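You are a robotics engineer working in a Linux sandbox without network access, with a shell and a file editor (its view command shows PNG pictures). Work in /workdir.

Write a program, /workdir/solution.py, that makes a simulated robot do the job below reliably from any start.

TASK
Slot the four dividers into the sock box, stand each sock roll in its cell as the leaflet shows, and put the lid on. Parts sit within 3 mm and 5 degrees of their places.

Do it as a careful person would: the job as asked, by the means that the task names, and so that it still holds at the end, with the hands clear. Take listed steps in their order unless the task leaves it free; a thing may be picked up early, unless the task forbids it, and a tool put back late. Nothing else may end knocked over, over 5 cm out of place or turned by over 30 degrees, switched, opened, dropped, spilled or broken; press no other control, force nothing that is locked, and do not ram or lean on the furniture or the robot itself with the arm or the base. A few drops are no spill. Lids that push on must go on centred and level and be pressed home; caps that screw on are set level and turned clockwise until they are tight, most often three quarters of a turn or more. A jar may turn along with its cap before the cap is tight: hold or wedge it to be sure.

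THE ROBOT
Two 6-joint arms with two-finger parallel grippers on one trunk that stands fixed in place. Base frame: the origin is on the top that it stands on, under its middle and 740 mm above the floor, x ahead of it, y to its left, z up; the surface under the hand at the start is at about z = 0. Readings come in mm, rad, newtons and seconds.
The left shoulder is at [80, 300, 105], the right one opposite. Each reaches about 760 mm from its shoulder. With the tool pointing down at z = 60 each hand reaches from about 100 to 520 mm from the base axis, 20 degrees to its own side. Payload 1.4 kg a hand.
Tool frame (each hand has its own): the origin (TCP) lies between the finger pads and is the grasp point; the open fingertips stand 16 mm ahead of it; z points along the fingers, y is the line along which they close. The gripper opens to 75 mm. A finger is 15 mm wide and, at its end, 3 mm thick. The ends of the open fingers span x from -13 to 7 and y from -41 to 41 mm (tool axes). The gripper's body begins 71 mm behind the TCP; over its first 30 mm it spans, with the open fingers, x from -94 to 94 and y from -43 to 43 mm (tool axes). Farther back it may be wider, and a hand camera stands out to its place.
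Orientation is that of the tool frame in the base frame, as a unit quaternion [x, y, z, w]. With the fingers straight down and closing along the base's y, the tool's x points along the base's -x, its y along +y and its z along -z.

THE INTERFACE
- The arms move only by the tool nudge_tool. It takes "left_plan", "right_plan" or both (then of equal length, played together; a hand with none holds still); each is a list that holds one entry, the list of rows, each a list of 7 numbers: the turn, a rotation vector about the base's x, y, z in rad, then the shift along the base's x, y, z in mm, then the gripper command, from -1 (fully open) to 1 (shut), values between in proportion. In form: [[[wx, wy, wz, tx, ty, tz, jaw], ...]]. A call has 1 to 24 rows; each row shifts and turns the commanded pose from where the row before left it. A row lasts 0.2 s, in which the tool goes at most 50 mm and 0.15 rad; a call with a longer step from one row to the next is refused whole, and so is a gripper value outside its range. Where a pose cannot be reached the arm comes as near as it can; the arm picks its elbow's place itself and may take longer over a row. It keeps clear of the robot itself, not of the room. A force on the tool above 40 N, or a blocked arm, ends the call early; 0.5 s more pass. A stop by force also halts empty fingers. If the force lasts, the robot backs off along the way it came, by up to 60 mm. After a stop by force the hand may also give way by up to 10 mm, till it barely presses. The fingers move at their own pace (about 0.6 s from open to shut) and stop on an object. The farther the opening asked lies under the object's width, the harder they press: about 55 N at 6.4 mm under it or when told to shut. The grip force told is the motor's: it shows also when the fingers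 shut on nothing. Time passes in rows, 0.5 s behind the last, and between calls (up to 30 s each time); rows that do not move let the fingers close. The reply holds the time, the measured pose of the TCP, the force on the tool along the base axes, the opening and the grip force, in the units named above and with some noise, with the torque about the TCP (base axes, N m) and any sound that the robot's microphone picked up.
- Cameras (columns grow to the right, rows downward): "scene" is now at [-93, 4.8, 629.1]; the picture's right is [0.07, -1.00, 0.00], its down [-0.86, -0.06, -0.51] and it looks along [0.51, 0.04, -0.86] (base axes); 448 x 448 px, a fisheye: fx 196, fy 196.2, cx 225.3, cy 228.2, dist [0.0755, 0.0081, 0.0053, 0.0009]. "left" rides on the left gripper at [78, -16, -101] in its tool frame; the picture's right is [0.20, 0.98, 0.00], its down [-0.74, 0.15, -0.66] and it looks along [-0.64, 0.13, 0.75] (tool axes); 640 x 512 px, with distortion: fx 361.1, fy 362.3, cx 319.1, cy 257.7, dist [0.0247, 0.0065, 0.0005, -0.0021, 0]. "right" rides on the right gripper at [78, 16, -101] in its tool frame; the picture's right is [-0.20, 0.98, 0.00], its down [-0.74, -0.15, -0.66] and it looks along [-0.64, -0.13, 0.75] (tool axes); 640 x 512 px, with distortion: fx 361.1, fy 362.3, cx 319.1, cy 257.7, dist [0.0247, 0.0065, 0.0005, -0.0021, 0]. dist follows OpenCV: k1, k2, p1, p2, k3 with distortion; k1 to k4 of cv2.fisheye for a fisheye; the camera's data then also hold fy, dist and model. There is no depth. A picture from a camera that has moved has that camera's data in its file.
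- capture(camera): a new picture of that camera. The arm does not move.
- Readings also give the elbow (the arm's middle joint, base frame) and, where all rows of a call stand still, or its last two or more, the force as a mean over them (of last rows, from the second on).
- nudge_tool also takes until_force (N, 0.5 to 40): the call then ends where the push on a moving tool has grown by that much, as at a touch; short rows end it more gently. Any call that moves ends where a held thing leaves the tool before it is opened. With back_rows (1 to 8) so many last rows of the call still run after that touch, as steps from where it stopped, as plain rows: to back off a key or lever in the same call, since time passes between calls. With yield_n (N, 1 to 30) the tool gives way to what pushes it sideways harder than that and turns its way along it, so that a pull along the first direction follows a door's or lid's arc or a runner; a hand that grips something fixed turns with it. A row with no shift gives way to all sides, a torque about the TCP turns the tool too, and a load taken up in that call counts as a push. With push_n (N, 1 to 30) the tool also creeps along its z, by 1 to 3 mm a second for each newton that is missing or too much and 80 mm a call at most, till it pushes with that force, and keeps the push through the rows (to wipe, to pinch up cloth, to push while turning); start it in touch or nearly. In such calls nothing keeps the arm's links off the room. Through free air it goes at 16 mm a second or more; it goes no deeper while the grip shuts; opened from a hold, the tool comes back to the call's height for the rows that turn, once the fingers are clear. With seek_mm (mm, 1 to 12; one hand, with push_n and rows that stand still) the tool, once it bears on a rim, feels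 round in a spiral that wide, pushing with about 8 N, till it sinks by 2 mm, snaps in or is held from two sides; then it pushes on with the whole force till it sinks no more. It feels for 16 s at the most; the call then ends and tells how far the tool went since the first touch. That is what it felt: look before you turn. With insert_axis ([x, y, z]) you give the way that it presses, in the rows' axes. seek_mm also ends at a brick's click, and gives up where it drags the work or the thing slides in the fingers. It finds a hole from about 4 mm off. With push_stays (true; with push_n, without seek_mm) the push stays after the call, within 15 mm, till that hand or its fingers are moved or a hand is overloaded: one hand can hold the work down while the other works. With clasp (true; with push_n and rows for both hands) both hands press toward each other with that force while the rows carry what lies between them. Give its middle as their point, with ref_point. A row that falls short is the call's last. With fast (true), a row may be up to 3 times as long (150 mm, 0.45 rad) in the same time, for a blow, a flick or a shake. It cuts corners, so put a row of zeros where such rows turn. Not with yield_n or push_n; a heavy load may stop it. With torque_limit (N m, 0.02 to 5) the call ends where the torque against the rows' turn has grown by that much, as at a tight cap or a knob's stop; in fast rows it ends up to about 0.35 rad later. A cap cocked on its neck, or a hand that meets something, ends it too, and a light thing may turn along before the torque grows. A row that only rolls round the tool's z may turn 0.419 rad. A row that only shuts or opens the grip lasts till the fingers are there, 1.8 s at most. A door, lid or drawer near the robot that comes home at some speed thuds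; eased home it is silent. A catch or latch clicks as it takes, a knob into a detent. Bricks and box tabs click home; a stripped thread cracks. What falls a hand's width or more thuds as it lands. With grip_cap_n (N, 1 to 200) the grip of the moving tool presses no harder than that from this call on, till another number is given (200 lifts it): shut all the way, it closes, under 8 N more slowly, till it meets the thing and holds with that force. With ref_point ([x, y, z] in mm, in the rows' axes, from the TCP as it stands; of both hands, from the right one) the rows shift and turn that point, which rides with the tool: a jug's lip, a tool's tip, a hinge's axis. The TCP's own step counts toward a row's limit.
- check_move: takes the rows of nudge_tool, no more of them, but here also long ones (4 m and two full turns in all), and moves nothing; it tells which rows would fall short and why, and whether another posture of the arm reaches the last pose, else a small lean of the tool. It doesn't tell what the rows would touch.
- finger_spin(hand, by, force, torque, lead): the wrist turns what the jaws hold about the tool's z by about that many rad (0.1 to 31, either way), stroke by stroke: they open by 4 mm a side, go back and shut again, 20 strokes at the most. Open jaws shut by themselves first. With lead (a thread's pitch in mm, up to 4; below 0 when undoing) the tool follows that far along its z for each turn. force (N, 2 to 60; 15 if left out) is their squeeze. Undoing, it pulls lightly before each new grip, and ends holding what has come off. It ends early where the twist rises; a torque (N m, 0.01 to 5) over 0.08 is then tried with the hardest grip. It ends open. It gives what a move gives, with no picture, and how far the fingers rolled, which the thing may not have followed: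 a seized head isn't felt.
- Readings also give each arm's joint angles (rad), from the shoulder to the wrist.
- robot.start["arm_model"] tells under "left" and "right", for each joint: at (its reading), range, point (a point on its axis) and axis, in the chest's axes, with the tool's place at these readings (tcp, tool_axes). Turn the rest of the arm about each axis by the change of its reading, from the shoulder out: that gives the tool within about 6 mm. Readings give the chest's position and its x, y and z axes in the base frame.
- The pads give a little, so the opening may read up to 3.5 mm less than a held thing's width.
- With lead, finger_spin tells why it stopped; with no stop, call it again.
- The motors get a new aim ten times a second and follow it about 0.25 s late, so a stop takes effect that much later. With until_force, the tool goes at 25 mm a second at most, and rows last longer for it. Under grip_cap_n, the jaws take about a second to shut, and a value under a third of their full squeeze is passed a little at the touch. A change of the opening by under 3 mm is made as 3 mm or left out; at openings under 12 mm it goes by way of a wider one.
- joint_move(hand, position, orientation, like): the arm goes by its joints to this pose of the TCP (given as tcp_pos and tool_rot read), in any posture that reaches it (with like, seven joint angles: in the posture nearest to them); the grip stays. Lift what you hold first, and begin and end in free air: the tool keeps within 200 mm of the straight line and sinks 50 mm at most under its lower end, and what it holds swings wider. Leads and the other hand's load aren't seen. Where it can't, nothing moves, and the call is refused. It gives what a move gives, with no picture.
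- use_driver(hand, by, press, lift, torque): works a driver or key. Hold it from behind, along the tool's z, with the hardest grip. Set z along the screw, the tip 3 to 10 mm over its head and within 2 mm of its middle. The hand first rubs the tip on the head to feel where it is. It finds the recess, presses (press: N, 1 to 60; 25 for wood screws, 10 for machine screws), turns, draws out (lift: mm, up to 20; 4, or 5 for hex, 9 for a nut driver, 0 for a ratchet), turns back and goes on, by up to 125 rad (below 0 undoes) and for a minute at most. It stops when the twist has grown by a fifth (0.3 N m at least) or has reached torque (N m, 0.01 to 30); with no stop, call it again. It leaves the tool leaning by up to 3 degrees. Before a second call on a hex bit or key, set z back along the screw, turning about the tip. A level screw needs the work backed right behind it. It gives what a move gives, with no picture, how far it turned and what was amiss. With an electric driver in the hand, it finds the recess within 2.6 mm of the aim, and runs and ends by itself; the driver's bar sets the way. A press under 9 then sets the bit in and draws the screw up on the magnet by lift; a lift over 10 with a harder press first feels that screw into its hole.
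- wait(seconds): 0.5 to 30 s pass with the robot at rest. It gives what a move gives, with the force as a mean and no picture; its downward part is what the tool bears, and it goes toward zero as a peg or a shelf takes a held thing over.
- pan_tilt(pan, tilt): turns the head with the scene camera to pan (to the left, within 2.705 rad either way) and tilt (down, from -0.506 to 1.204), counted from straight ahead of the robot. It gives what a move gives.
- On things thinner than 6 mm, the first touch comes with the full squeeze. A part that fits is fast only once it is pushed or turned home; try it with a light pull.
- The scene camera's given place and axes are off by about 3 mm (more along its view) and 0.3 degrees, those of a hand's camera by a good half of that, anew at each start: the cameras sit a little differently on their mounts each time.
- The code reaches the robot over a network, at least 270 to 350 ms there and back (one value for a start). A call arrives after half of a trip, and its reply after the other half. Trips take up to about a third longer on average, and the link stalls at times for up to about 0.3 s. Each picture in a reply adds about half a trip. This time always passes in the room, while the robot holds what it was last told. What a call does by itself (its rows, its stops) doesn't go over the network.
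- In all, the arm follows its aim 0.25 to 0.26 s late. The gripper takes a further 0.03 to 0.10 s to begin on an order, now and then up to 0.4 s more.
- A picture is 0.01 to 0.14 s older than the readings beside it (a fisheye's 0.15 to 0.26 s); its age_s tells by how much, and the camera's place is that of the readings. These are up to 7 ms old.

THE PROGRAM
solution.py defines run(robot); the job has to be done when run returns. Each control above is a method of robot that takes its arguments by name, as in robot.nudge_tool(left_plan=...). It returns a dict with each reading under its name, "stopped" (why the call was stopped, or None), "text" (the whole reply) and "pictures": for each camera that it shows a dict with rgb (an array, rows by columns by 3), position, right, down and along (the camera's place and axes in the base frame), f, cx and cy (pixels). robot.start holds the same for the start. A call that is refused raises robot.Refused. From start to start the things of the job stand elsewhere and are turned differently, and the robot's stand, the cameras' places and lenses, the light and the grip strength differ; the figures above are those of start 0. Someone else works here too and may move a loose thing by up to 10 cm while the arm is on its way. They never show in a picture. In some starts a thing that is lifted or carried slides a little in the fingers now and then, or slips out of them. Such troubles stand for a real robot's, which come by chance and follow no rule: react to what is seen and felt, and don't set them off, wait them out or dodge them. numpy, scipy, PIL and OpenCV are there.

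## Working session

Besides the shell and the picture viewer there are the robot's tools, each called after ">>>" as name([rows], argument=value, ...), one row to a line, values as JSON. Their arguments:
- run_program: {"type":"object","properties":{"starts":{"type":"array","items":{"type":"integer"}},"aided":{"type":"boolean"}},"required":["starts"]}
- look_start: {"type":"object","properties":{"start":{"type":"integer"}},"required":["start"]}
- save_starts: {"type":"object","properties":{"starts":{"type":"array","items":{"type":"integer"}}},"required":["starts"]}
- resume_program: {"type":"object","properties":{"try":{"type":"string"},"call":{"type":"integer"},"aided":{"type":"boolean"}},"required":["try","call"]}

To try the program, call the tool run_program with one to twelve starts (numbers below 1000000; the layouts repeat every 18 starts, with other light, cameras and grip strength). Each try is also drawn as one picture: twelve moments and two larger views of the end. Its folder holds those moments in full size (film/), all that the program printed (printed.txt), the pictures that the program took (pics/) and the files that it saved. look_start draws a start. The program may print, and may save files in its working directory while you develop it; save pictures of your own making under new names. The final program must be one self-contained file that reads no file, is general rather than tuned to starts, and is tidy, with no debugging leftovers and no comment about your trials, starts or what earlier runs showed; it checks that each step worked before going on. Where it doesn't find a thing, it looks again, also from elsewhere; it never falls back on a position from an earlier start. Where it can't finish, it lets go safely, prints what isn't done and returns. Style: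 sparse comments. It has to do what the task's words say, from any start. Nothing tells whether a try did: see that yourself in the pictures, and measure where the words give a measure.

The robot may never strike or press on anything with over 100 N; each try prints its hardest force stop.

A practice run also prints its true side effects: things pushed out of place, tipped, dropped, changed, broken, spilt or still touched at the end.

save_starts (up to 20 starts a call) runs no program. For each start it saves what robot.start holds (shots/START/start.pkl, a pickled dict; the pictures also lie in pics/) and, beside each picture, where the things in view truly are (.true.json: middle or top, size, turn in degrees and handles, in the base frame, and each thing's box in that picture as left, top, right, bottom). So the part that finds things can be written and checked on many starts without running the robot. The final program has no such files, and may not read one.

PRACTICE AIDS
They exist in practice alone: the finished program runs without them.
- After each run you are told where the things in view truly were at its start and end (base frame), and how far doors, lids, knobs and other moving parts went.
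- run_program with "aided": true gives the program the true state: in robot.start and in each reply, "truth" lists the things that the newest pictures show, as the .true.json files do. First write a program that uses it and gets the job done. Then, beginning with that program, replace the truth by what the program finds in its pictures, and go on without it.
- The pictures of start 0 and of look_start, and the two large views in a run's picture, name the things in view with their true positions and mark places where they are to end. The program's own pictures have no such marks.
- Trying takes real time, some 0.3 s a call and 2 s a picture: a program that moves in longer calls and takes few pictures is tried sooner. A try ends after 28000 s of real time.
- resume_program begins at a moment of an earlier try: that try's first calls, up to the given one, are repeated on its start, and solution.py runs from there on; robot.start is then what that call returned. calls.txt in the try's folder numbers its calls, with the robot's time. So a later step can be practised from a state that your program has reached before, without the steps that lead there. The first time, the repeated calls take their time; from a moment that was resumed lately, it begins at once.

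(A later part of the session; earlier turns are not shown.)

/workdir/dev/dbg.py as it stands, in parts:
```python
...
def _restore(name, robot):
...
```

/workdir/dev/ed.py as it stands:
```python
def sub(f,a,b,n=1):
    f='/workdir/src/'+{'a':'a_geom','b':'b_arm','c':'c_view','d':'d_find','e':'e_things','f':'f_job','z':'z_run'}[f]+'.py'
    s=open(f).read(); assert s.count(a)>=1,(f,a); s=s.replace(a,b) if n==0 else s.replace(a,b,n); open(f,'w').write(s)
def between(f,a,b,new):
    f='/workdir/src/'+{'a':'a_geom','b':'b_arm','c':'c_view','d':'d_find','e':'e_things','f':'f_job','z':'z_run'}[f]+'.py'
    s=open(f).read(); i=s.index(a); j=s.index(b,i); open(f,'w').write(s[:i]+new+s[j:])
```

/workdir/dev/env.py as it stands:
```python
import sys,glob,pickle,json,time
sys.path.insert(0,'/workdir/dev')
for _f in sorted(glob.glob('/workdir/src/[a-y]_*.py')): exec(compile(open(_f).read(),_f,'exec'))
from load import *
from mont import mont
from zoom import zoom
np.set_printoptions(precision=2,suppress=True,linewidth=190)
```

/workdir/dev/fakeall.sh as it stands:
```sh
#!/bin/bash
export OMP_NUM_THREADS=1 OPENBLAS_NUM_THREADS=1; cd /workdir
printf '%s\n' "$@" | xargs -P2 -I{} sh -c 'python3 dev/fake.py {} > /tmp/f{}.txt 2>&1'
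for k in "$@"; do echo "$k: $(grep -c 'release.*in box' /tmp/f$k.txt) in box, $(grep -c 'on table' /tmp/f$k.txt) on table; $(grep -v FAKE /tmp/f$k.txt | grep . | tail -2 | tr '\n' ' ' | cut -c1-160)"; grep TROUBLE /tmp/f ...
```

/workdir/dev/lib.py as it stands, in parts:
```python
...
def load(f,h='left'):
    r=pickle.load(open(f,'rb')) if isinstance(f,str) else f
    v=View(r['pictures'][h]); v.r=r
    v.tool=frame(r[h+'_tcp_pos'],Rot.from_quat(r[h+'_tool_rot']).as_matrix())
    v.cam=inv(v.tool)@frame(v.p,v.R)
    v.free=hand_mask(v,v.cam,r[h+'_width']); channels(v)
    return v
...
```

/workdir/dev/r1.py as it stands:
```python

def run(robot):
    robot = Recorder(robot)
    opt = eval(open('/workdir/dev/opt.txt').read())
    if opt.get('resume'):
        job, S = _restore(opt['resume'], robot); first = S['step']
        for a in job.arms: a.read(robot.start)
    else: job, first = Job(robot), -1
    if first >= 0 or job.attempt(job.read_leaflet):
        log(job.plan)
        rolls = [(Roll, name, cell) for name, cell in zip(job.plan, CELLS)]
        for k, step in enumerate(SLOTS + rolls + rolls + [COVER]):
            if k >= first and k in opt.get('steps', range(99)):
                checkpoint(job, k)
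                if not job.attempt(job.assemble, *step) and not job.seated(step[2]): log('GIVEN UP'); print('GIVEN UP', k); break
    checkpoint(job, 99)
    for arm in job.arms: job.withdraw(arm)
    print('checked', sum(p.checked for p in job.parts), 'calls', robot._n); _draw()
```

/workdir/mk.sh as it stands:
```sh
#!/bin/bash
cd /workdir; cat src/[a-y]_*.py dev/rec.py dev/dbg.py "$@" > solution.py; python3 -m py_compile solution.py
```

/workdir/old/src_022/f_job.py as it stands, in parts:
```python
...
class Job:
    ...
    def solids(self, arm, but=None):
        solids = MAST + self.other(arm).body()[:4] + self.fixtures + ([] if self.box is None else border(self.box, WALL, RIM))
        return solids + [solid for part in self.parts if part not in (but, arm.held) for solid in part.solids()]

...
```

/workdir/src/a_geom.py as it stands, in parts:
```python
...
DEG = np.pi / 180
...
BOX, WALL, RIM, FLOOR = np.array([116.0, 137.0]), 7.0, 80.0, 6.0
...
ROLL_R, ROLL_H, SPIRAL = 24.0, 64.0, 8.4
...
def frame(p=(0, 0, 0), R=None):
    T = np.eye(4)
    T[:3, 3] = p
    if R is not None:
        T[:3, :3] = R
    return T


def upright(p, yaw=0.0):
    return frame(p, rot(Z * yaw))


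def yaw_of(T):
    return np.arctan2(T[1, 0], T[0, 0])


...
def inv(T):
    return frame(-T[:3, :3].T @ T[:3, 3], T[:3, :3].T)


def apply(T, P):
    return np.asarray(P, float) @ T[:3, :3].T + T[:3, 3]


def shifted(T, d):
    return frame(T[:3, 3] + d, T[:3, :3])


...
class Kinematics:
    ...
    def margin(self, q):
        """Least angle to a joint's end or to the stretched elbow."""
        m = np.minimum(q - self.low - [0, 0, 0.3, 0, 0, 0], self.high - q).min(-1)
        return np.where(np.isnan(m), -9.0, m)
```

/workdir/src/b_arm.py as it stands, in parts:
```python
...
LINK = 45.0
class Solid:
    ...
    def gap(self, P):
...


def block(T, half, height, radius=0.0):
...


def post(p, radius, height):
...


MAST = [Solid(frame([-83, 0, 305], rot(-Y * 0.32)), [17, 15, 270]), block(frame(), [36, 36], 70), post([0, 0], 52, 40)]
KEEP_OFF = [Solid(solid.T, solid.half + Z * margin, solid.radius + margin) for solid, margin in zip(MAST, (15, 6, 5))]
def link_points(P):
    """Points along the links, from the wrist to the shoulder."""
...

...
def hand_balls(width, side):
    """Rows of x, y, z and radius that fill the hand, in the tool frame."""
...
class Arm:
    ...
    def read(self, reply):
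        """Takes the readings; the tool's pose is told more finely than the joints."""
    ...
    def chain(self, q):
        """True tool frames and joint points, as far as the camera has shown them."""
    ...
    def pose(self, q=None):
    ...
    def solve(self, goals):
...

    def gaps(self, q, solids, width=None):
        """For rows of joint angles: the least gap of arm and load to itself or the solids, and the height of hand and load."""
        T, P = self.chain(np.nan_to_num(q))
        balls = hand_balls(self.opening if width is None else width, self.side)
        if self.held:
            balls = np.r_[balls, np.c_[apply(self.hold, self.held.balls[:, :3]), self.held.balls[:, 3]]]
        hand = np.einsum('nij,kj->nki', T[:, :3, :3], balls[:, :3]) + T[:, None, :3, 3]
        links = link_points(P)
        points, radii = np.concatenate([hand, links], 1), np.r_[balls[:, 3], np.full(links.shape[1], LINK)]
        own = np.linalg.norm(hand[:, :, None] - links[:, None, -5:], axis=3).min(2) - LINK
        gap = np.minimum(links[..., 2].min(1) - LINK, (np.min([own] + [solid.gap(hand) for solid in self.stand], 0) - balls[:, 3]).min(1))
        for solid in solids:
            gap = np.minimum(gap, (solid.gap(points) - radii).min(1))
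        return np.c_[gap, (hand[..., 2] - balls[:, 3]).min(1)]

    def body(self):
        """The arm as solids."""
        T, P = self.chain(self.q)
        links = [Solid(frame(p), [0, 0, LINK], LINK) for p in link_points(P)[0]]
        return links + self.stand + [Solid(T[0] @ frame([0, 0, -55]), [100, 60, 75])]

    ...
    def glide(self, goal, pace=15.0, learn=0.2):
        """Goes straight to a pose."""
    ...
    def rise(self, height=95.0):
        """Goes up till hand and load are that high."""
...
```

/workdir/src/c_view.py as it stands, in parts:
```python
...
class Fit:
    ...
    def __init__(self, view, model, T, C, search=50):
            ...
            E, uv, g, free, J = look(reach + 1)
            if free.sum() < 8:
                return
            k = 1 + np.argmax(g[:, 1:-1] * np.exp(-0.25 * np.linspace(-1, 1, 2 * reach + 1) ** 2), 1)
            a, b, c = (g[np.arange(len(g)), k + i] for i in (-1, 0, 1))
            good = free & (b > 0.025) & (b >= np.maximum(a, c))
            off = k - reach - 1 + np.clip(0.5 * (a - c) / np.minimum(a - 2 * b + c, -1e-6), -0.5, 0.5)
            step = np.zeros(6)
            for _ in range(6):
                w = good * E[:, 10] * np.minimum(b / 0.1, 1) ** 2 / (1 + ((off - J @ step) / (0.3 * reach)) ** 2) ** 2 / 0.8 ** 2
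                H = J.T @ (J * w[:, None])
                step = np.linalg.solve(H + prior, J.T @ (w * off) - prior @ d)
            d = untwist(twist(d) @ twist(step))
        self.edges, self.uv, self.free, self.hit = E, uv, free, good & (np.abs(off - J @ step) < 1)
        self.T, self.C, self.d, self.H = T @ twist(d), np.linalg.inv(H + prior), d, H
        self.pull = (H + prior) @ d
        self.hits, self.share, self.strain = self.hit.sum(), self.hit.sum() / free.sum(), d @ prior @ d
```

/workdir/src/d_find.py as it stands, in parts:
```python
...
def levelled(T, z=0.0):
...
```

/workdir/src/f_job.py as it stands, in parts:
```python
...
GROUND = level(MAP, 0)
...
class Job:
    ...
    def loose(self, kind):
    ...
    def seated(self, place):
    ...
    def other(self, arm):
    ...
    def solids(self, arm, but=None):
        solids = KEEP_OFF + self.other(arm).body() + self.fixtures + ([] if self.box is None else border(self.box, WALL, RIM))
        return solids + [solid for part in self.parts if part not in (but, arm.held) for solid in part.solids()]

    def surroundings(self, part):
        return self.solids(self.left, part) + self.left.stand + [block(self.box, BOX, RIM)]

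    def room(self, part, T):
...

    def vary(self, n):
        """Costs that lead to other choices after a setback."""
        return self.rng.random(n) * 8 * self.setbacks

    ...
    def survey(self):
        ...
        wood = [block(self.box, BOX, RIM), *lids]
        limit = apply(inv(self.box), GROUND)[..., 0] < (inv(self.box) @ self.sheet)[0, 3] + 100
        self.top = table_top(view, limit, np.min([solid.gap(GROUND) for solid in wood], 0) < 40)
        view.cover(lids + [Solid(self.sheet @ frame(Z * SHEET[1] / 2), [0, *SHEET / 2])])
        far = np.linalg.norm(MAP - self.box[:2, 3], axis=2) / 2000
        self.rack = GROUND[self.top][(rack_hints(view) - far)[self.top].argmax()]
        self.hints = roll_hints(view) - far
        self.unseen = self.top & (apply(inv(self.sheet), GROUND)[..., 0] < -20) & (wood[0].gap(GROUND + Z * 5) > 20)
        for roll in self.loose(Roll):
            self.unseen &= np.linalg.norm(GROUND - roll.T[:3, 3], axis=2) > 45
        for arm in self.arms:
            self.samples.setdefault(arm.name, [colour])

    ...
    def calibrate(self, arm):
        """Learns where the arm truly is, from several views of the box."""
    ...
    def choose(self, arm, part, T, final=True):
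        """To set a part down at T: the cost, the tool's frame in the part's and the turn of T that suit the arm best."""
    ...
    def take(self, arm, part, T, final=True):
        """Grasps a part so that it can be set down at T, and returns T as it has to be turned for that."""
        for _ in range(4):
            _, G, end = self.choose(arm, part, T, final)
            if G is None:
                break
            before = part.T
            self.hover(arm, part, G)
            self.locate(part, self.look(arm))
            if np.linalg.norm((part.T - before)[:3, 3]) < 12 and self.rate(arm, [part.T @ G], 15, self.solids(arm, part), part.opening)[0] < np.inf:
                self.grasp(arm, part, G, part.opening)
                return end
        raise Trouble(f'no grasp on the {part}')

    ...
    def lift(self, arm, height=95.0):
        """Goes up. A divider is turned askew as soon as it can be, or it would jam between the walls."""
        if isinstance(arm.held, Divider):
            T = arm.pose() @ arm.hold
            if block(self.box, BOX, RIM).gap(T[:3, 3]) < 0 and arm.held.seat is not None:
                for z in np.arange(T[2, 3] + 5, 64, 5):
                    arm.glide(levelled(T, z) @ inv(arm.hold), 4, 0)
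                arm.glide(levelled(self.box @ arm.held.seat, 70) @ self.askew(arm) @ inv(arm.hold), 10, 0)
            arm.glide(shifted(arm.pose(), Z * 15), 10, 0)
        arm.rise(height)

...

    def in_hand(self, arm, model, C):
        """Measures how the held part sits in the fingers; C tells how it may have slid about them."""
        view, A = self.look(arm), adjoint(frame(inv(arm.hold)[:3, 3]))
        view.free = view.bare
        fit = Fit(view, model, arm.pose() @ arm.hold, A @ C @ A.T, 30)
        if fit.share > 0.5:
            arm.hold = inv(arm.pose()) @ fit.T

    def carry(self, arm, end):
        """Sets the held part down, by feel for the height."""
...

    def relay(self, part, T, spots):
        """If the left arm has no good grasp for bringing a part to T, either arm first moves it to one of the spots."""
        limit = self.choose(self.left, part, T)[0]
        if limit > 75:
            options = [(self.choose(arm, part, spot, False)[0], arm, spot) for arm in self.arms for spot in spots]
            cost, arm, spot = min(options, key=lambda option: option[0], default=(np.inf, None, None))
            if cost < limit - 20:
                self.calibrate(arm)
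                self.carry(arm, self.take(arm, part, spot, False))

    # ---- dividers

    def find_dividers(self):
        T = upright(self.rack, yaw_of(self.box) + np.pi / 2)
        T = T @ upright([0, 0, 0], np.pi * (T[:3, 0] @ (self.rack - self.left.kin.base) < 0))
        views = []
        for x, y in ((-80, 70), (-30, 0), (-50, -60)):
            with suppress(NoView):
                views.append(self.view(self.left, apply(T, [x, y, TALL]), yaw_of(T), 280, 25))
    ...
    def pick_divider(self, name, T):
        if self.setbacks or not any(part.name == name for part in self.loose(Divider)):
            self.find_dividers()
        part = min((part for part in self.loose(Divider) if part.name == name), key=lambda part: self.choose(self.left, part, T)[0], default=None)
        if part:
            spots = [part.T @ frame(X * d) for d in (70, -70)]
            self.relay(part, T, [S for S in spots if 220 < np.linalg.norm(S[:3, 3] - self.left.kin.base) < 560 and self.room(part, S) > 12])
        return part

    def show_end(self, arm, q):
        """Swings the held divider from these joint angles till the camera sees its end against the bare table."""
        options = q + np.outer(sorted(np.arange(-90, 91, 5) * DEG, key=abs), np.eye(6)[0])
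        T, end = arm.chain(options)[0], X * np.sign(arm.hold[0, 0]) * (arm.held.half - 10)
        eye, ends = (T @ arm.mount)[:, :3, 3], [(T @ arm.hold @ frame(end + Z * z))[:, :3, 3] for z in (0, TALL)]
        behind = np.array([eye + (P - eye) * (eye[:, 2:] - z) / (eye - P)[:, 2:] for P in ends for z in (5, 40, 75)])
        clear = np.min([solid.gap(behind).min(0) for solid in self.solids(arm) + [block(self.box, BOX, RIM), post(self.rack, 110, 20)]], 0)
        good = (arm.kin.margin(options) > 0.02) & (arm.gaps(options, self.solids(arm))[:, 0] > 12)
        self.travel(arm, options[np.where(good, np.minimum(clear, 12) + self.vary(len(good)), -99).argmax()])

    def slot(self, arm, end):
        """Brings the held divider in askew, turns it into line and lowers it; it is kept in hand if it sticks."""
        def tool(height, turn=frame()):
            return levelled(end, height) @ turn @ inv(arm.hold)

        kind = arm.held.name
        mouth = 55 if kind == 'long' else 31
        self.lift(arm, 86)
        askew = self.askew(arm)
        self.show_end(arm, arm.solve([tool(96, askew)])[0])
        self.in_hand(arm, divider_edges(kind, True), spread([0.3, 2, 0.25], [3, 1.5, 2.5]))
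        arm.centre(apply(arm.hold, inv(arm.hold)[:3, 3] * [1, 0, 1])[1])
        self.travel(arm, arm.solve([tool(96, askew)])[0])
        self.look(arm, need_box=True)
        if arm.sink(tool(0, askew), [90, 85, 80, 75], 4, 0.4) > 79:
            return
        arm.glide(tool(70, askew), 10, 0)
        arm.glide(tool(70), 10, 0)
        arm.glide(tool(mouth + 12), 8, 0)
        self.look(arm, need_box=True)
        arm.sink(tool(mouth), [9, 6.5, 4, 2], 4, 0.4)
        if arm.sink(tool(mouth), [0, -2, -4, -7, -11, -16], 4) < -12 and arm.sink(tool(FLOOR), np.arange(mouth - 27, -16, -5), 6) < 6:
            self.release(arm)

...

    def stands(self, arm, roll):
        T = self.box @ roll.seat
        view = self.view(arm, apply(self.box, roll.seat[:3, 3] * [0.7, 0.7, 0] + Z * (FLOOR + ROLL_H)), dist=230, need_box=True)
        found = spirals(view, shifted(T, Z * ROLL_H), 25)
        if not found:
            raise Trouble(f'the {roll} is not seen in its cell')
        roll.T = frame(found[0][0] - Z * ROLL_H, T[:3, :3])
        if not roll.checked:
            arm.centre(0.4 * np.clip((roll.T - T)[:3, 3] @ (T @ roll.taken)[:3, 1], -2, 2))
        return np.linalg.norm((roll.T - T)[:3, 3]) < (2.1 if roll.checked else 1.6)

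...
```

```bash
cd /workdir && python3 - <<'E'
exec(open('dev/ed.py').read())
between('f',"            if block(self.box, BOX, RIM).gap(T[:3, 3]) < 0 and","    def in_hand(self",'''            if block(self.box, BOX, 66).gap(T[:3, 3]) < 0:
                for z in np.arange(T[2, 3] + 5, 64, 5):
                    arm.glide(levelled(T, z) @ inv(arm.hold), 4, 0)
                arm.glide(levelled(T, 70) @ self.askew(arm, T) @ inv(arm.hold), 10, 0)
            arm.glide(shifted(arm.pose(), Z * 15), 10, 0)
        arm.rise(height)

    def askew(self, arm, T):
        options = [upright([0, 0, 0], yaw * DEG) for yaw in (-15, 15)]
        return max(options, key=lambda R: arm.kin.margin(arm.solve([levelled(T, 92) @ R @ inv(arm.hold)]))[0])

''')
sub('f',"askew = self.askew(arm)","askew = self.askew(arm, end)")
sub('f',"""                self.carry(arm, self.take(arm, part, spot, False))
""","""                self.carry(arm, self.take(arm, part, spot, False))
                part.T = levelled(part.T, spot[2, 3])
""")
sub('z',"and not job.seated(step[2]):","and (job.left.held or not job.seated(step[2])):")
E
sed -i "s/and not job.seated(step\[2\]): log/and (job.left.held or not job.seated(step[2])): log/" dev/r1.py; cat dev/opt.txt; ./mk.sh dev/r1.py && time timeout 560 dev/fakeall.sh 15 5 1 16
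```

```text
{}
15: 1 in box, 0 on table; checked 1 calls 136 done 15 time 236 cpu 29 
TROUBLE 67 Trouble('no grasp on the long divider') attempt:1519/assemble:1486/take:1212
TROUBLE 80 Trouble('no grasp on the long divider') attempt:1519/assemble:1486/take:1212
TROUBLE 93 Trouble('no grasp on the long divider') attempt:1519/assemble:1486/take:1212
TROUBLE 106 Trouble('no grasp on the long divider') attempt:1519/assemble:1486/take:1212
5: 14 in box, 3 on table; checked 14 calls 562 done 5 time 1001 cpu 51 
1: 14 in box, 4 on table; checked 14 calls 603 done 1 time 1149 cpu 60 
16: 13 in box, 1 on table; checked 13 calls 853 done 16 time 1533 cpu 148 
TROUBLE 324 Trouble('the grey roll was not found') attempt:1519/assemble:1485
TROUBLE 628 Trouble('the box lid is not where it was') attempt:1519/assemble:1484/pick_lid:1412/locate:1192
TROUBLE 672 Trouble('the box lid is not where it was') attempt:1519/assemble:1484/pick_lid:1412/locate:1192
TROUBLE 716 Trouble('the box lid is not where it was') attempt:1519/assemble:1484/pick_lid:1412/locate:1192
real	3m27.802s
user	4m44.633s
sys	0m4.999s
```

```bash
cd /workdir && awk '/CHECKPOINT.*step 1 /,/TROUBLE 80/' /tmp/fake15/log.txt | cut -c1-200 | grep -v glide; python3 - <<'E'
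exec(open('/workdir/dev/off.py').read())
job,S=_restore('/tmp/fake15/dbg/trouble_067.pkl_',None)
for p in job.loose(Divider):
    print(p,p.T[:3,3],yaw_of(p.T)/DEG)
    for d in (70,-70):
        Sp=p.T@frame(X*d); print(d,np.linalg.norm(Sp[:3,3]-job.left.kin.base),job.room(p,Sp),[ (solid.gap(apply(Sp,p.balls[:,:3]))-3).min().round() for solid in job.surroundings(p)])
E
```

```text
CHECKPOINT call 67 step 1 cpu 10
     choose left long divider [154.7 403.8   0. ] none
     choose left long divider [154.7 403.8   0. ] none
     choose left long divider [154.7 403.8   0. ] none
TROUBLE 67 Trouble('no grasp on the long divider') attempt:1519/assemble:1486/take:1212
 76 left  find_dividers:1295             box ok hits  36 share 0.97 strain  0.0 moved [ 0.1  0.1 -0.1] tcp [168.8 283.6 148.3] w 75.0 rolls 5
 78 left  find_dividers:1295             box -- hits   0 share 0.00 strain  0.0 moved [ 0.1 -0.1  0. ] tcp [270.1 299.4 142.5] w 75.0 rolls 5
 80 left  find_dividers:1295             box -- hits  14 share 1.00 strain  0.0 moved [ 0. -0.  0.] tcp [329.9 271.2 138.3] w 75.0 rolls 5
     choose left long divider [155.  402.4   0. ] none
     choose left long divider [155.  402.4   0. ] none
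     choose left long divider [155.  402.4   0. ] none
TROUBLE 80 Trouble('no grasp on the long divider') attempt:1519/assemble:1486/take:1212
long divider [154.69 403.8    0.  ] 94.18623797375682
70 195.3639287358894 28.05222330736109 [np.float64(342.0), np.float64(326.0), np.float64(322.0), np.float64(1000.0), np.float64(1022.0), np.float64(963.0), np.float64(915.0), np.float64(868.0), np.float64(820.0), np.float64(773.0), np.float64(726.0), np.float64(699.0), np.float64(676.0), np.float64(655.0), np.float64(638.0), np.float64(626.0), np.float64(592.0), np.float64(540.0), np.float64(913.0), np.float64(432.0), np.float64(606.0), np.float64(300.0), np.float64(138.0), np.float64(138.0), np.float64(400.0), np.float64(240.0), np.float64(354.0), np.float64(438.0), np.float64(253.0), np.float64(758.0), np.float64(240.0), np.float64(62.0), np.float64(28.0), np.float64(389.0), np.float64(539.0), np.float64(47.0), np.float64(66.0), np.float64(138.0)]
-70 105.43277979399363 22.62821683835934 [np.float64(225.0), np.float64(209.0), np.float64(208.0), np.float64(878.0), np.float64(902.0), np.float64(845.0), np.float64(796.0), np.float64(748.0), np.float64(699.0), np.float64(652.0), np.float64(604.0), np.float64(574.0), np.float64(547.0), np.float64(523.0), np.float64(504.0), np.float64(491.0), np.float64(457.0), np.float64(403.0), np.float64(791.0), np.float64(405.0), np.float64(596.0), np.float64(259.0), np.float64(34.0), np.float64(34.0), np.float64(260.0), np.float64(245.0), np.float64(354.0), np.float64(299.0), np.float64(114.0), np.float64(640.0), np.float64(185.0), np.float64(57.0), np.float64(23.0), np.float64(318.0), np.float64(420.0), np.float64(39.0), np.float64(57.0), np.float64(34.0)]
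short divider [226.11 388.77   8.  ] 89.61093172340027
70 230.26799653663468 28.999728003263925 [np.float64(377.0), np.float64(361.0), np.float64(360.0), np.float64(1026.0), np.float64(1047.0), np.float64(986.0), np.float64(937.0), np.float64(888.0), np.float64(840.0), np.float64(791.0), np.float64(743.0), np.float64(717.0), np.float64(694.0), np.float64(674.0), np.float64(658.0), np.float64(645.0), np.float64(611.0), np.float64(557.0), np.float64(941.0), np.float64(370.0), np.float64(538.0), np.float64(245.0), np.float64(137.0), np.float64(136.0), np.float64(403.0), np.float64(158.0), np.float64(282.0), np.float64(437.0), np.float64(267.0), np.float64(727.0), np.float64(194.0), np.float64(62.0), np.float64(29.0), np.float64(340.0), np.float64(512.0), np.float64(111.0), np.float64(129.0), np.float64(136.0)]
-70 166.89018428806258 -4.051971822501059 [np.float64(266.0), np.float64(250.0), np.float64(250.0), np.float64(901.0), np.float64(925.0), np.float64(865.0), np.float64(816.0), np.float64(767.0), np.float64(718.0), np.float64(669.0), np.float64(620.0), np.float64(591.0), np.float64(565.0), np.float64(542.0), np.float64(524.0), np.float64(511.0), np.float64(477.0), np.float64(421.0), np.float64(818.0), np.float64(349.0), np.float64(539.0), np.float64(203.0), np.float64(9.0), np.float64(-4.0), np.float64(263.0), np.float64(176.0), np.float64(282.0), np.float64(298.0), np.float64(134.0), np.float64(610.0), np.float64(129.0), np.float64(56.0), np.float64(29.0), np.float64(267.0), np.float64(390.0), np.float64(103.0), np.float64(120.0), np.float64(-4.0)]
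short divider [192.11 388.07   8.  ] 89.61093172340027
70 206.46264694245204 28.37303827425265 [np.float64(360.0), np.float64(344.0), np.float64(342.0), np.float64(1013.0), np.float64(1035.0), np.float64(975.0), np.float64(926.0), np.float64(878.0), np.float64(830.0), np.float64(782.0), np.float64(735.0), np.float64(708.0), np.float64(685.0), np.float64(665.0), np.float64(649.0), np.float64(637.0), np.float64(603.0), np.float64(549.0), np.float64(927.0), np.float64(402.0), np.float64(572.0), np.float64(273.0), np.float64(136.0), np.float64(136.0), np.float64(402.0), np.float64(192.0), np.float64(316.0), np.float64(439.0), np.float64(260.0), np.float64(744.0), np.float64(218.0), np.float64(28.0), np.float64(29.0), np.float64(365.0), np.float64(527.0), np.float64(79.0), np.float64(98.0), np.float64(136.0)]
-70 133.10753928383312 12.071134984745413 [np.float64(242.0), np.float64(226.0), np.float64(226.0), np.float64(887.0), np.float64(911.0), np.float64(853.0), np.float64(804.0), np.float64(755.0), np.float64(706.0), np.float64(658.0), np.float64(610.0), np.float64(580.0), np.float64(554.0), np.float64(532.0), np.float64(513.0), np.float64(500.0), np.float64(467.0), np.float64(412.0), np.float64(802.0), np.float64(383.0), np.float64(573.0), np.float64(237.0), np.float64(12.0), np.float64(12.0), np.float64(263.0), np.float64(210.0), np.float64(316.0), np.float64(300.0), np.float64(122.0), np.float64(630.0), np.float64(163.0), np.float64(22.0), np.float64(29.0), np.float64(299.0), np.float64(410.0), np.float64(69.0), np.float64(86.0), np.float64(12.0)]
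```

```bash
cd /workdir && python3 - <<'E'
exec(open('dev/ed.py').read())
between('f',"        limit = self.choose(self.left, part, T)[0]","    # ---- dividers",'''        limit, origin = self.choose(self.left, part, T)[0], part.T
        if limit > 75:
            options = []
            for spot in spots:
                part.T = spot
                onward = self.choose(self.left, part, T)[0]
                part.T = origin
                options += [((self.choose(arm, part, spot, False)[0], onward), arm, spot) for arm in self.arms if onward < limit - 20]
            costs, arm, spot = min(options, key=lambda option: sum(option[0]), default=([np.inf], None, None))
            if max(costs) < limit - 20:
                self.calibrate(arm)
                self.carry(arm, self.take(arm, part, spot, False))
                part.T = levelled(part.T, spot[2, 3])

''')
sub('f',"""            spots = [part.T @ frame(X * d) for d in (70, -70)]
            self.relay(part, T, [S for S in spots if 220 < np.linalg.norm(S[:3, 3] - self.left.kin.base) < 560 and self.room(part, S) > 12])
""","""            self.relay(part, T, [spot for spot in (part.T @ frame(X * d) for d in (70, -70)) if self.room(part, spot) > 12])
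""")
E
./mk.sh dev/r1.py && time timeout 560 dev/fakeall.sh 15 5; grep "choose.*divider" /tmp/fake15/log.txt /tmp/fake5/log.txt | cut -c1-170
```

```text
15: 14 in box, 4 on table; checked 14 calls 587 done 15 time 1072 cpu 70 
5: 14 in box, 3 on table; checked 14 calls 562 done 5 time 1001 cpu 60 
/tmp/fake15/log.txt:     choose left long divider [332.9 367.9   0. ] cost 32 [-71.8   0.   38.6] (yaw 89 lean 10) (yaw -90 lean 10) t 0.1
/tmp/fake15/log.txt:     choose left long divider [154.7 403.8   0. ] none
/tmp/fake15/log.txt:     choose left long divider [332.9 367.9   0. ] cost 32 [-71.8   0.   38.6] (yaw 89 lean 10) (yaw -90 lean 10) t 0.1
/tmp/fake15/log.txt:     choose left long divider [332.9 367.9   0. ] cost 32 [-71.8   0.   38.6] (yaw 89 lean 10) (yaw -90 lean 10) t 0.1
/tmp/fake15/log.txt:     choose left long divider [154.7 403.8   0. ] none
/tmp/fake15/log.txt:     choose left long divider [154.7 403.8   0. ] none
/tmp/fake15/log.txt:     choose left long divider [149.6 473.6   0. ] cost 26 [-71.4   0.   38.8] (yaw 94 lean 5) (yaw -90 lean 5) t 0.1
/tmp/fake15/log.txt:     choose left long divider [154.7 403.8   0. ] cost 16 [-2.  0. 39.] (yaw 94 lean 0) (yaw 94 lean 0) t 0.1
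/tmp/fake15/log.txt:     choose right long divider [154.7 403.8   0. ] none
/tmp/fake15/log.txt:     choose left long divider [159.8 334.    0. ] none
/tmp/fake15/log.txt:     choose left long divider [154.7 403.8   0. ] cost 16 [-2.  0. 39.] (yaw 94 lean 0) (yaw 94 lean 0) t 0.1
/tmp/fake15/log.txt:     choose left long divider [149.6 473.5   0. ] cost 26 [-71.4   0.   38.8] (yaw 94 lean 5) (yaw -90 lean 5) t 0.1
/tmp/fake15/log.txt:     choose left short divider [226.1 388.8   8. ] cost 36 [-74.8   0.   38.6] (yaw 90 lean 10) (yaw -0 lean 10) t 0.1
/tmp/fake15/log.txt:     choose left short divider [192.1 388.1   8. ] cost 37 [-74.8   0.   38.6] (yaw 90 lean 10) (yaw -0 lean 10) t 0.1
/tmp/fake15/log.txt:     choose left short divider [226.1 388.8   8. ] cost 36 [-74.8   0.   38.6] (yaw 90 lean 10) (yaw -0 lean 10) t 0.1
/tmp/fake15/log.txt:     choose left short divider [226.1 388.8   8. ] cost 36 [-74.8   0.   38.6] (yaw 90 lean 10) (yaw -0 lean 10) t 0.1
/tmp/fake15/log.txt:     choose left short divider [192.1 388.1   8. ] cost 34 [-74.8   0.   38.6] (yaw 90 lean 10) (yaw -0 lean 10) t 0.1
/tmp/fake15/log.txt:     choose left short divider [192.1 388.1   8. ] cost 34 [-74.8   0.   38.6] (yaw 90 lean 10) (yaw -0 lean 10) t 0.1
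/tmp/fake15/log.txt:     choose left short divider [192.1 388.1   8. ] cost 34 [-74.8   0.   38.6] (yaw 90 lean 10) (yaw -0 lean 10) t 0.1
/tmp/fake5/log.txt:     choose left long divider [140.8 483.2   0. ] none
/tmp/fake5/log.txt:     choose left long divider [379.2 510.5   0. ] cost 27 [-71.   0.  39.] (yaw 94 lean 0) (yaw -90 lean 0) t 0.1
/tmp/fake5/log.txt:     choose left long divider [379.2 510.5   0. ] cost 27 [-71.   0.  39.] (yaw 94 lean 0) (yaw -90 lean 0) t 0.1
/tmp/fake5/log.txt:     choose left long divider [379.2 510.5   0. ] cost 27 [-71.   0.  39.] (yaw 94 lean 0) (yaw -90 lean 0) t 0.1
/tmp/fake5/log.txt:     choose left long divider [140.8 483.2   0. ] none
/tmp/fake5/log.txt:     choose left long divider [140.8 483.2   0. ] none
/tmp/fake5/log.txt:     choose left long divider [156.9 551.3   0. ] cost 23 [-71.   0.  39.] (yaw 77 lean 0) (yaw -90 lean 0) t 0.1
/tmp/fake5/log.txt:     choose left long divider [140.8 483.2   0. ] cost 12 [-2.  0. 39.] (yaw 77 lean 0) (yaw 77 lean 0) t 0.1
/tmp/fake5/log.txt:     choose right long divider [140.8 483.2   0. ] none
/tmp/fake5/log.txt:     choose left long divider [140.8 483.2   0. ] cost 12 [-2.  0. 39.] (yaw 77 lean 0) (yaw 77 lean 0) t 0.1
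/tmp/fake5/log.txt:     choose left long divider [156.8 551.1   0. ] cost 23 [-71.   0.  39.] (yaw 77 lean 0) (yaw -90 lean 0) t 0.1
/tmp/fake5/log.txt:     choose left short divider [236.  491.9   8. ] cost 31 [-74.8   0.   38.6] (yaw 90 lean 10) (yaw -0 lean 10) t 0.1
/tmp/fake5/log.txt:     choose left short divider [202.  493.5   8. ] cost 30 [-74.8   0.   38.6] (yaw 90 lean 10) (yaw -0 lean 10) t 0.1
/tmp/fake5/log.txt:     choose left short divider [202.  493.5   8. ] cost 30 [-74.8   0.   38.6] (yaw 90 lean 10) (yaw -0 lean 10) t 0.1
/tmp/fake5/log.txt:     choose left short divider [202.  493.5   8. ] cost 30 [-74.8   0.   38.6] (yaw 90 lean 10) (yaw -0 lean 10) t 0.1
/tmp/fake5/log.txt:     choose left short divider [236.  491.9   8. ] cost 29 [-74.8   0.   38.6] (yaw 90 lean 10) (yaw -0 lean 10) t 0.1
/tmp/fake5/log.txt:     choose left short divider [236.  491.9   8. ] cost 29 [-74.8   0.   38.6] (yaw 90 lean 10) (yaw -0 lean 10) t 0.1
/tmp/fake5/log.txt:     choose left short divider [236.  491.9   8. ] cost 29 [-74.8   0.   38.6] (yaw 90 lean 10) (yaw -0 lean 10) t 0.1
real	1m13.220s
user	2m7.768s
sys	0m2.296s
```

```bash
cd /workdir && python3 - <<'E'
exec(open('dev/ed.py').read())
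between('b',"    def gaps(self","    def body(self",'''    def gaps(self, q, solids, width=None):
        """For rows of joint angles: the least gap of arm and load to the robot or the solids, and the height of hand and load."""
        def parts(T, P):
            return np.einsum('nij,kj->nki', T[:, :3, :3], balls[:, :3]) + T[:, None, :3, 3], link_points(P)

        def least(solids, hand, links):
            points, radii = np.concatenate([hand, links], 1), np.r_[balls[:, 3], np.full(links.shape[1], LINK)]
            return [(solid.gap(points) - radii).min(1) for solid in solids]

        q, balls = np.nan_to_num(q), hand_balls(self.opening if width is None else width, self.side)
        if self.held:
            balls = np.r_[balls, np.c_[apply(self.hold, self.held.balls[:, :3]), self.held.balls[:, 3]]]
        hand, links = parts(*self.kin.chain(q)[:2])  # the robot keeps clear of itself by its readings
        own = np.linalg.norm(hand[:, :, None] - links[:, None, -5:], axis=3).min(2) - LINK
        gaps = [(own - balls[:, 3]).min(1)] + least(self.stand, hand, links[:, :0]) + least(KEEP_OFF, hand, links)
        hand, links = parts(*self.chain(q))
        gaps += [links[..., 2].min(1) - LINK] + least(solids, hand, links)
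        return np.c_[np.min(gaps, 0), (hand[..., 2] - balls[:, 3]).min(1)]

''')
sub('f',"solids = KEEP_OFF + self.other(arm)","solids = MAST + self.other(arm)")
E
./mk.sh dev/r1.py && time timeout 570 dev/fakeall.sh 15 5 0 2 3 4 6 7 8 9
```

```text
15: 14 in box, 4 on table; checked 14 calls 618 done 15 time 1121 cpu 59 
TROUBLE 69 Trouble('no grasp on the long divider') attempt:1527/assemble:1494/take:1216
TROUBLE 84 Trouble('no grasp on the long divider') attempt:1527/assemble:1494/take:1216
5: 14 in box, 3 on table; checked 14 calls 562 done 5 time 1001 cpu 45 
0: 14 in box, 2 on table; checked 14 calls 543 done 0 time 954 cpu 48 
2: 14 in box, 2 on table; checked 14 calls 554 done 2 time 971 cpu 49 
TROUBLE 357 Trouble('no grasp on the red roll') attempt:1527/assemble:1494/take:1216
3: 14 in box, 1 on table; checked 14 calls 525 done 3 time 939 cpu 39 
4: 14 in box, 1 on table; checked 14 calls 512 done 4 time 894 cpu 40 
6: 14 in box, 2 on table; checked 14 calls 538 done 6 time 951 cpu 46 
7: 14 in box, 0 on table; checked 14 calls 477 done 7 time 815 cpu 31 
8: 14 in box, 1 on table; checked 14 calls 519 done 8 time 914 cpu 40 
9: 14 in box, 1 on table; checked 14 calls 508 done 9 time 888 cpu 40 
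real	3m43.814s
user	7m8.725s
sys	0m9.239s
```

```bash
cd /workdir && awk '/CHECKPOINT.*step 1 /,/CHECKPOINT.*step 2 /' /tmp/fake15/log.txt | cut -c1-200 | grep -v "glide\|settle\|sink" | head -50; grep -B22 -A12 "TROUBLE 357" /tmp/fake2/log.txt | cut -c1-170 | grep -v "glide\|settle\|sink"
```

```text
CHECKPOINT call 67 step 1 cpu 8
     choose left long divider [154.7 403.8   0. ] cost 72 [-71.   0.  39.] (yaw 94 lean 0) (yaw -90 lean 0) t 0.1
     choose left long divider [154.7 403.8   0. ] cost 72 [-71.   0.  39.] (yaw 94 lean 0) (yaw -90 lean 0) t 0.0
     choose left long divider [154.7 403.8   0. ] cost 72 [-71.   0.  39.] (yaw 94 lean 0) (yaw -90 lean 0) t 0.1
 69 left  take:1212                      box -- hits   0 share 0.00 strain  0.0 moved [ 0.   0.1 -0. ] tcp [158.8 348.   98.9] w 50.0 rolls 5
     fit take:1212: hits 177 share 0.99 strain 0.2 d [-0.1  0.  -0.3 -3.   0.1  0.4] sd [0.3 0.4 0.1 4.3 0.3 1.8]
     choose left long divider [154.8 400.8   0.4] none
TROUBLE 69 Trouble('no grasp on the long divider') attempt:1527/assemble:1494/take:1216
 78 left  find_dividers:1304             box ok hits  80 share 0.99 strain  0.0 moved [-0.  -0.  -0.1] tcp [167.  269.8 145.6] w 75.0 rolls 5
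 80 left  find_dividers:1304             box -- hits   0 share 0.00 strain  0.0 moved [0.  0.  0.1] tcp [277.2 309.8 145.9] w 75.0 rolls 5
 82 left  find_dividers:1304             box -- hits   0 share 0.00 strain  0.0 moved [0. 0. 0.] tcp [326.6 304.1 150.2] w 75.0 rolls 5
     choose left long divider [154.7 404.3   0. ] cost 73 [-71.   0.  39.] (yaw 94 lean 0) (yaw -90 lean 0) t 0.0
     choose left long divider [154.7 404.3   0. ] cost 72 [-71.   0.  39.] (yaw 94 lean 0) (yaw -90 lean 0) t 0.0
     choose left long divider [154.7 404.3   0. ] cost 78 [-71.   0.  39.] (yaw 94 lean 0) (yaw -90 lean 0) t 0.0
 84 left  take:1212                      box -- hits   0 share 0.00 strain  0.0 moved [0. 0. 0.] tcp [158.8 348.4  99. ] w 50.0 rolls 5
     fit take:1212: hits 177 share 1.00 strain 0.3 d [-0.1  0.  -0.3 -3.5  0.1  0.7] sd [0.3 0.4 0.1 4.3 0.3 1.8]
     choose left long divider [154.8 400.8   0.7] none
TROUBLE 84 Trouble('no grasp on the long divider') attempt:1527/assemble:1494/take:1216
 93 left  find_dividers:1304             box ok hits  55 share 1.00 strain  0.0 moved [-0.  0. -0.] tcp [155.  273.3 142.4] w 75.0 rolls 5
 95 left  find_dividers:1304             box -- hits   0 share 0.00 strain  0.0 moved [ 0. -0.  0.] tcp [251.6 292.5 168.7] w 75.0 rolls 5
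 97 left  find_dividers:1304             box -- hits  14 share 1.00 strain  0.0 moved [ 0. -0.  0.] tcp [335.3 298.1 148.4] w 75.0 rolls 5
     choose left long divider [154.7 404.3   0. ] cost 79 [-71.   0.  39.] (yaw 94 lean 0) (yaw -90 lean 0) t 0.1
     choose left long divider [154.7 404.3   0. ] cost 76 [-71.   0.  39.] (yaw 94 lean 0) (yaw -90 lean 0) t 0.1
     choose left long divider [149.5 474.1   0. ] cost 27 [-71.   0.  39.] (yaw 94 lean 0) (yaw -90 lean 0) t 0.1
     choose left long divider [154.7 404.3   0. ] cost 20 [-2.  0. 39.] (yaw 94 lean 0) (yaw 94 lean 0) t 0.1
     choose right long divider [154.7 404.3   0. ] none
     choose left long divider [159.8 334.5   0. ] none
     choose left long divider [154.7 404.3   0. ] cost 24 [-2.  0. 39.] (yaw 94 lean 0) (yaw 94 lean 0) t 0.1
101 left  relay:1293/take:1212           box -- hits   0 share 0.00 strain  0.0 moved [0. 0. 0.] tcp [156.6 377.3  99. ] w 50.0 rolls 5
     fit relay:1293/take:1212: hits 160 share 1.00 strain 0.1 d [ 0.   0.  -0.3 -1.8  0.1  0.4] sd [0.3 0.4 0.1 2.9 0.3 1.8]
111 left  relay:1293/carry:1273          box -- hits   0 share 0.00 strain  0.0 moved [0. 0. 0.] tcp [149.8 472.2 134.9] w 3.0 rolls 5
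     choose left long divider [149.6 474.1   0. ] cost 31 [-71.8   0.   38.6] (yaw 94 lean 10) (yaw -90 lean 10) t 0.1
123 left  take:1212                      box -- hits   0 share 0.00 strain  0.0 moved [0. 0. 0.] tcp [156.6 377.6  98.6] w 50.0 rolls 5
     fit take:1212: hits 201 share 1.00 strain 0.0 d [ 0.1  0.   0.   0.7  0.2 -0.3] sd [0.2 0.2 0.  0.4 0.2 0.6]
134 left  slot:1339                      box ok hits  56 share 1.00 strain  0.0 moved [ 0.2 -0.1  0. ] tcp [ 98.3  43.4 134.5] w 3.0 rolls 5
     fit slot:1339: hits 53 share 1.00 strain 0.0 d [-0.  -0.   0.  -0.   0.1  0.3] sd [0.2 0.3 0.1 0.3 0.3 1.7]
136 left  slot:1342                      box ok hits 212 share 1.00 strain  0.0 moved [-0.1  0.1  0.1] tcp [266.2 147.2 134.2] w 3.0 rolls 5
144 left  slot:1348                      box ok hits 195 share 1.00 strain  0.0 moved [-0.  0.  0.] tcp [284.8 149.5 105.4] w 3.0 rolls 5
168 left  slotted:1356                   box ok hits 253 share 1.00 strain  0.0 moved [-0.1 -0.   0. ] tcp [246.3  69.  180.3] w 75.0 rolls 5
     fit slotted:1357: hits 168 share 1.00 strain 0.0 d [ 0.   0.  -0.   0.  -0.  -0.3] sd [0.1 0.2 0.1 0.3 0.3 0.5]
CHECK 168 long divider True [-0.   0.  -0.3] [ 0.  0. -0.]
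CHECKPOINT call 168 step 2 cpu 15
CHECKPOINT call 332 step 9 cpu 21
     choose left teal roll [491.   29.4   0. ] cost 40 [-3.1  1.8 53. ] (yaw -30 lean 20) (yaw -45 lean 20) t 0.5
     choose left teal roll [491.   29.4   0. ] cost 40 [-3.1  1.8 53. ] (yaw -30 lean 20) (yaw -45 lean 20) t 0.5
334 left  take:1212                      box -- hits   0 share 0.00 strain  0.0 moved [ 0.1 -0.1 -0.2] tcp [466.3  43.6 112.7] w 75.0 rolls 4
343 left  carry:1273                     box ok hits  77 share 1.00 strain  0.0 moved [ 0.  0. -0.] tcp [326.4 199.5 148.9] w 47.1 rolls 3
355 left  stands:1406                    box ok hits 144 share 0.89 strain  0.1 moved [-0.1  0.1  0.1] tcp [287.4 228.3 170.4] w 75.0 rolls 3
CHECK 355 teal roll True [ 0.1 -0.3 -0. ] [0. 0. 0.]
CHECKPOINT call 355 step 10 cpu 23
     choose left red roll [ 282.3 -157.6    0. ] cost 64 [-1.6  2.8 53.3] (yaw -60 lean 15) (yaw 15 lean 15) t 0.5
     choose left red roll [ 282.3 -157.6    0. ] cost 64 [-1.6  2.8 53.3] (yaw -60 lean 15) (yaw 15 lean 15) t 0.5
357 left  take:1212                      box -- hits   0 share 0.00 strain  0.0 moved [-0.  -0.1 -0.2] tcp [ 268.2 -133.2  113. ] w 75.0 rolls 3
     choose left red roll [ 284.9 -161.2    0. ] none
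TROUBLE 357 Trouble('no grasp on the red roll') attempt:1527/assemble:1494/take:1216
     choose left red roll [ 284.9 -161.2    0. ] none
     choose left red roll [264. -88.   0.] cost 51 [-1.6  2.8 53.3] (yaw -60 lean 15) (yaw 15 lean 15) t 0.5
     choose left red roll [ 284.9 -161.2    0. ] cost 24 [-0.9  3.5 53. ] (yaw -75 lean 20) (yaw -60 lean 20) t 0.4
     choose right red roll [ 284.9 -161.2    0. ] cost 13 [-1.7 -1.  54. ] (yaw 30 lean 0) (yaw 45 lean 0) t 0.1
     choose left red roll [216. -88.   0.] cost 52 [-0.8  3.1 53.3] (yaw -75 lean 15) (yaw 15 lean 15) t 0.4
     choose left red roll [ 284.9 -161.2    0. ] cost 23 [-0.9  3.5 53. ] (yaw -75 lean 20) (yaw -75 lean 20) t 0.3
     choose right red roll [ 284.9 -161.2    0. ] cost 15 [-1.  -1.7 54. ] (yaw 60 lean 0) (yaw 60 lean 0) t 0.1
     choose left red roll [216. -64.   0.] cost 51 [-0.8  3.1 53.3] (yaw -75 lean 15) (yaw 15 lean 15) t 0.4
     choose left red roll [ 284.9 -161.2    0. ] cost 24 [-1.8  3.1 53. ] (yaw -60 lean 20) (yaw -75 lean 20) t 0.4
     choose right red roll [ 284.9 -161.2    0. ] cost 13 [-1.7 -1.  54. ] (yaw 30 lean 0) (yaw 60 lean 0) t 0.1
     choose left red roll [ 168. -112.    0.] cost 51 [ 0.   3.2 53.3] (yaw -90 lean 15) (yaw 15 lean 15) t 0.4
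     choose left red roll [ 284.9 -161.2    0. ] cost 23 [-0.9  3.5 53. ] (yaw -75 lean 20) (yaw -75 lean 20) t 0.4
```

```bash
cd /workdir && python3 - <<'E'
exec(open('dev/ed.py').read())
between('f',"    def relay(self","    # ---- dividers",'''    def spots(self, part):
        """Free places near a part: for a divider along its own line, for a roll anywhere in good reach."""
        solids = self.solids(self.left, part) + self.left.stand + [block(self.box, BOX, RIM)]
        if not isinstance(part, Roll):
            spots = [part.T @ frame(X * d) for d in (70, -70)]
            return [T for T in spots if min(solid.gap(apply(T, part.balls[:, :3])).min() for solid in solids) > 15]
        P = GROUND[::6, ::6][self.top[::6, ::6]]
        P = P[np.abs(np.linalg.norm(P - self.left.kin.base, axis=1) - 335) < 85]
        room = np.min([solid.gap(P + Z * 5) for solid in solids + [post(self.rack, 110, 20)]], 0) - ROLL_R
        cost = np.linalg.norm(P - part.T[:3, 3], axis=1) + 20 * np.maximum(45 - room, 0)
        return [frame(p) for p in P[room > 20][np.argsort(cost[room > 20])[:24:4]]]

    def relay(self, part, T, limit):
        """Lets either arm move a part to a spot from which the left one brings it to T, if each costs less than the limit."""
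        origin, options = part.T, []
        for spot in self.spots(part):
            part.T = spot
            onward = self.choose(self.left, part, T)[0]
            part.T = origin
            options += [((self.choose(arm, part, spot, False)[0], onward), arm, spot) for arm in self.arms if onward < limit]
        costs, arm, spot = min(options, key=lambda option: sum(option[0]), default=([np.inf], None, None))
        if max(costs) < limit:
            self.calibrate(arm)
            self.carry(arm, self.take(arm, part, spot, False))
            part.T = levelled(part.T, spot[2, 3])
        return max(costs) < limit

''')
between('f',"    def surroundings(self","    def vary(self","")
sub('f',"""        for _ in range(4):
            _, G, end = self.choose(arm, part, T, final)
            if G is None:""","""        for _ in range(6):
            cost, G, end = self.choose(arm, part, T, final)
            if final and cost > 70 and self.relay(part, T, cost - 20):
                continue
            if G is None:""")
between('f',"        part = min((part for part in self.loose(Divider)","    def show_end",'''        return min((part for part in self.loose(Divider) if part.name == name), key=lambda part: self.choose(self.left, part, T)[0], default=None)

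''')
between('f',"        for roll in self.loose(Roll):\n            if roll.name == name:","    def stands(self",'''        return next((roll for roll in self.loose(Roll) if roll.name == name), None)

''')
E
./mk.sh dev/r1.py && time timeout 570 dev/fakeall.sh 15 2 10 11 12 13 14 17 1 5
```

```text
15: 14 in box, 5 on table; checked 14 calls 614 done 15 time 1144 cpu 63 
2: 14 in box, 2 on table; checked 14 calls 550 done 2 time 972 cpu 47 
10: 14 in box, 1 on table; checked 14 calls 513 done 10 time 897 cpu 40 
11: 14 in box, 1 on table; checked 14 calls 509 done 11 time 892 cpu 39 
12: 14 in box, 3 on table; checked 14 calls 563 done 12 time 1027 cpu 52 
13: 14 in box, 2 on table; checked 14 calls 543 done 13 time 963 cpu 46 
14: 14 in box, 1 on table; checked 14 calls 510 done 14 time 888 cpu 37 
17: 14 in box, 1 on table; checked 14 calls 529 done 17 time 918 cpu 42 
1: 14 in box, 4 on table; checked 14 calls 607 done 1 time 1158 cpu 64 
5: 14 in box, 3 on table; checked 14 calls 562 done 5 time 1004 cpu 49 
real	4m6.526s
user	7m49.767s
sys	0m11.592s
```

```bash
cd /workdir && cat src/[a-z]_*.py > solution.py && python3 -m py_compile solution.py && wc -l solution.py
```

```text
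1554 solution.py
```

>>> run_program(starts=[63,64])

```text
start 63: the program ran to its end; ended at 1256 s after 653 calls; force stops 0; side effects: none; picture: runs/028_start63/film.png
truly, at the start (base frame, mm): long divider middle [157.0, 593.0, 24.0], turned -84.0 degrees; short divider middle [194.0, 590.0, 32.0], turned -90.0 degrees; long divider middle [296.0, 589.0, 32.0], turned -90.0 degrees; short divider middle [228.0, 590.0, 32.0], turned -90.0 degrees; black sock roll middle [338.0, -117.0, 32.0], turned 106.0 degrees; grey sock roll middle [256.0, -130.0, 32.0], turned -34.0 degrees; white sock roll middle [483.0, -50.0, 32.0], turned -110.0 degrees; blue sock roll middle [191.0, -43.0, 32.0], turned 16.0 degrees; green sock roll middle [391.0, -8.0, 32.0], turned -48.0 degrees; teal sock roll middle [347.0, 85.0, 32.0], turned 108.0 degrees; red sock roll middle [167.0, 89.0, 32.0], turned -54.0 degrees; yellow sock roll middle [370.0, -226.0, 32.0], turned 24.0 degrees; pink sock roll middle [504.0, 179.0, 32.0], turned -148.0 degrees; sock box lid middle [459.0, 595.0, 18.0], turned -83.0 degrees; sock box middle [325.0, 280.0, 40.0], turned -90.0 degrees; leaflet middle [675.0, 159.0, 133.0], turned -88.0 degrees
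truly, at the end (base frame, mm): long divider middle [289.0, 281.0, 30.0], turned -90.0 degrees; short divider middle [325.0, 237.0, 30.0], turned -180.0 degrees; long divider middle [363.0, 281.0, 30.0], turned -90.0 degrees; short divider middle [326.0, 325.0, 30.0], turned -180.0 degrees; black sock roll middle [399.0, 368.0, 38.0], turned -135.0 degrees; grey sock roll middle [400.0, 279.0, 38.0], turned 27.0 degrees; white sock roll middle [399.0, 192.0, 38.0], turned -80.0 degrees; blue sock roll middle [326.0, 367.0, 38.0], turned 46.0 degrees; green sock roll middle [325.0, 279.0, 38.0], turned -3.0 degrees; teal sock roll middle [326.0, 192.0, 38.0], turned 123.0 degrees; red sock roll middle [251.0, 369.0, 38.0], turned -23.0 degrees; yellow sock roll middle [251.0, 280.0, 38.0], turned -169.0 degrees; pink sock roll middle [251.0, 192.0, 38.0], turned -147.0 degrees; sock box lid middle [325.0, 280.0, 92.0], turned -90.0 degrees
The box is filled and shut.

start 64: the program ran to its end; ended at 1380 s after 700 calls; force stops 0; side effects: none; picture: runs/028_start64/film.png
truly, at the start (base frame, mm): long divider middle [330.0, 601.0, 24.0], turned -84.0 degrees; short divider middle [194.0, 590.0, 32.0], turned -90.0 degrees; long divider middle [296.0, 590.0, 32.0], turned -90.0 degrees; short divider middle [228.0, 590.0, 32.0], turned -90.0 degrees; black sock roll middle [172.0, 91.0, 32.0], turned 50.0 degrees; grey sock roll middle [272.0, -90.0, 32.0], turned 95.0 degrees; white sock roll middle [435.0, -2.0, 32.0], turned 104.0 degrees; blue sock roll middle [200.0, -3.0, 32.0], turned -44.0 degrees; green sock roll middle [348.0, -252.0, 32.0], turned 132.0 degrees; teal sock roll middle [332.0, 36.0, 32.0], turned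 160.0 degrees; red sock roll middle [497.0, 181.0, 32.0], turned -23.0 degrees; yellow sock roll middle [474.0, -131.0, 32.0], turned -42.0 degrees; pink sock roll middle [63.0, -155.0, 32.0], turned 103.0 degrees; sock box lid middle [536.0, 694.0, 18.0], turned 162.0 degrees; sock box middle [325.0, 280.0, 40.0], turned -90.0 degrees; leaflet middle [675.0, 229.0, 133.0], turned -88.0 degrees
truly, at the end (base frame, mm): long divider middle [289.0, 281.0, 30.0], turned 90.0 degrees; short divider middle [326.0, 237.0, 30.0], turned 180.0 degrees; long divider middle [363.0, 281.0, 30.0], turned -90.0 degrees; short divider middle [326.0, 325.0, 30.0], turned -180.0 degrees; black sock roll middle [400.0, 368.0, 38.0], turned 171.0 degrees; grey sock roll middle [401.0, 280.0, 38.0], turned 156.0 degrees; white sock roll middle [402.0, 192.0, 38.0], turned 135.0 degrees; blue sock roll middle [327.0, 367.0, 38.0], turned 62.0 degrees; green sock roll middle [325.0, 281.0, 38.0], turned -123.0 degrees; teal sock roll middle [326.0, 192.0, 38.0], turned 171.0 degrees; red sock roll middle [252.0, 367.0, 38.0], turned 8.0 degrees; yellow sock roll middle [252.0, 280.0, 38.0], turned 78.0 degrees; pink sock roll middle [251.0, 191.0, 38.0], turned 177.0 degrees; sock box lid middle [326.0, 280.0, 92.0], turned 90.0 degrees
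Setback: the teal roll is not where it was
The box is filled and shut.
```

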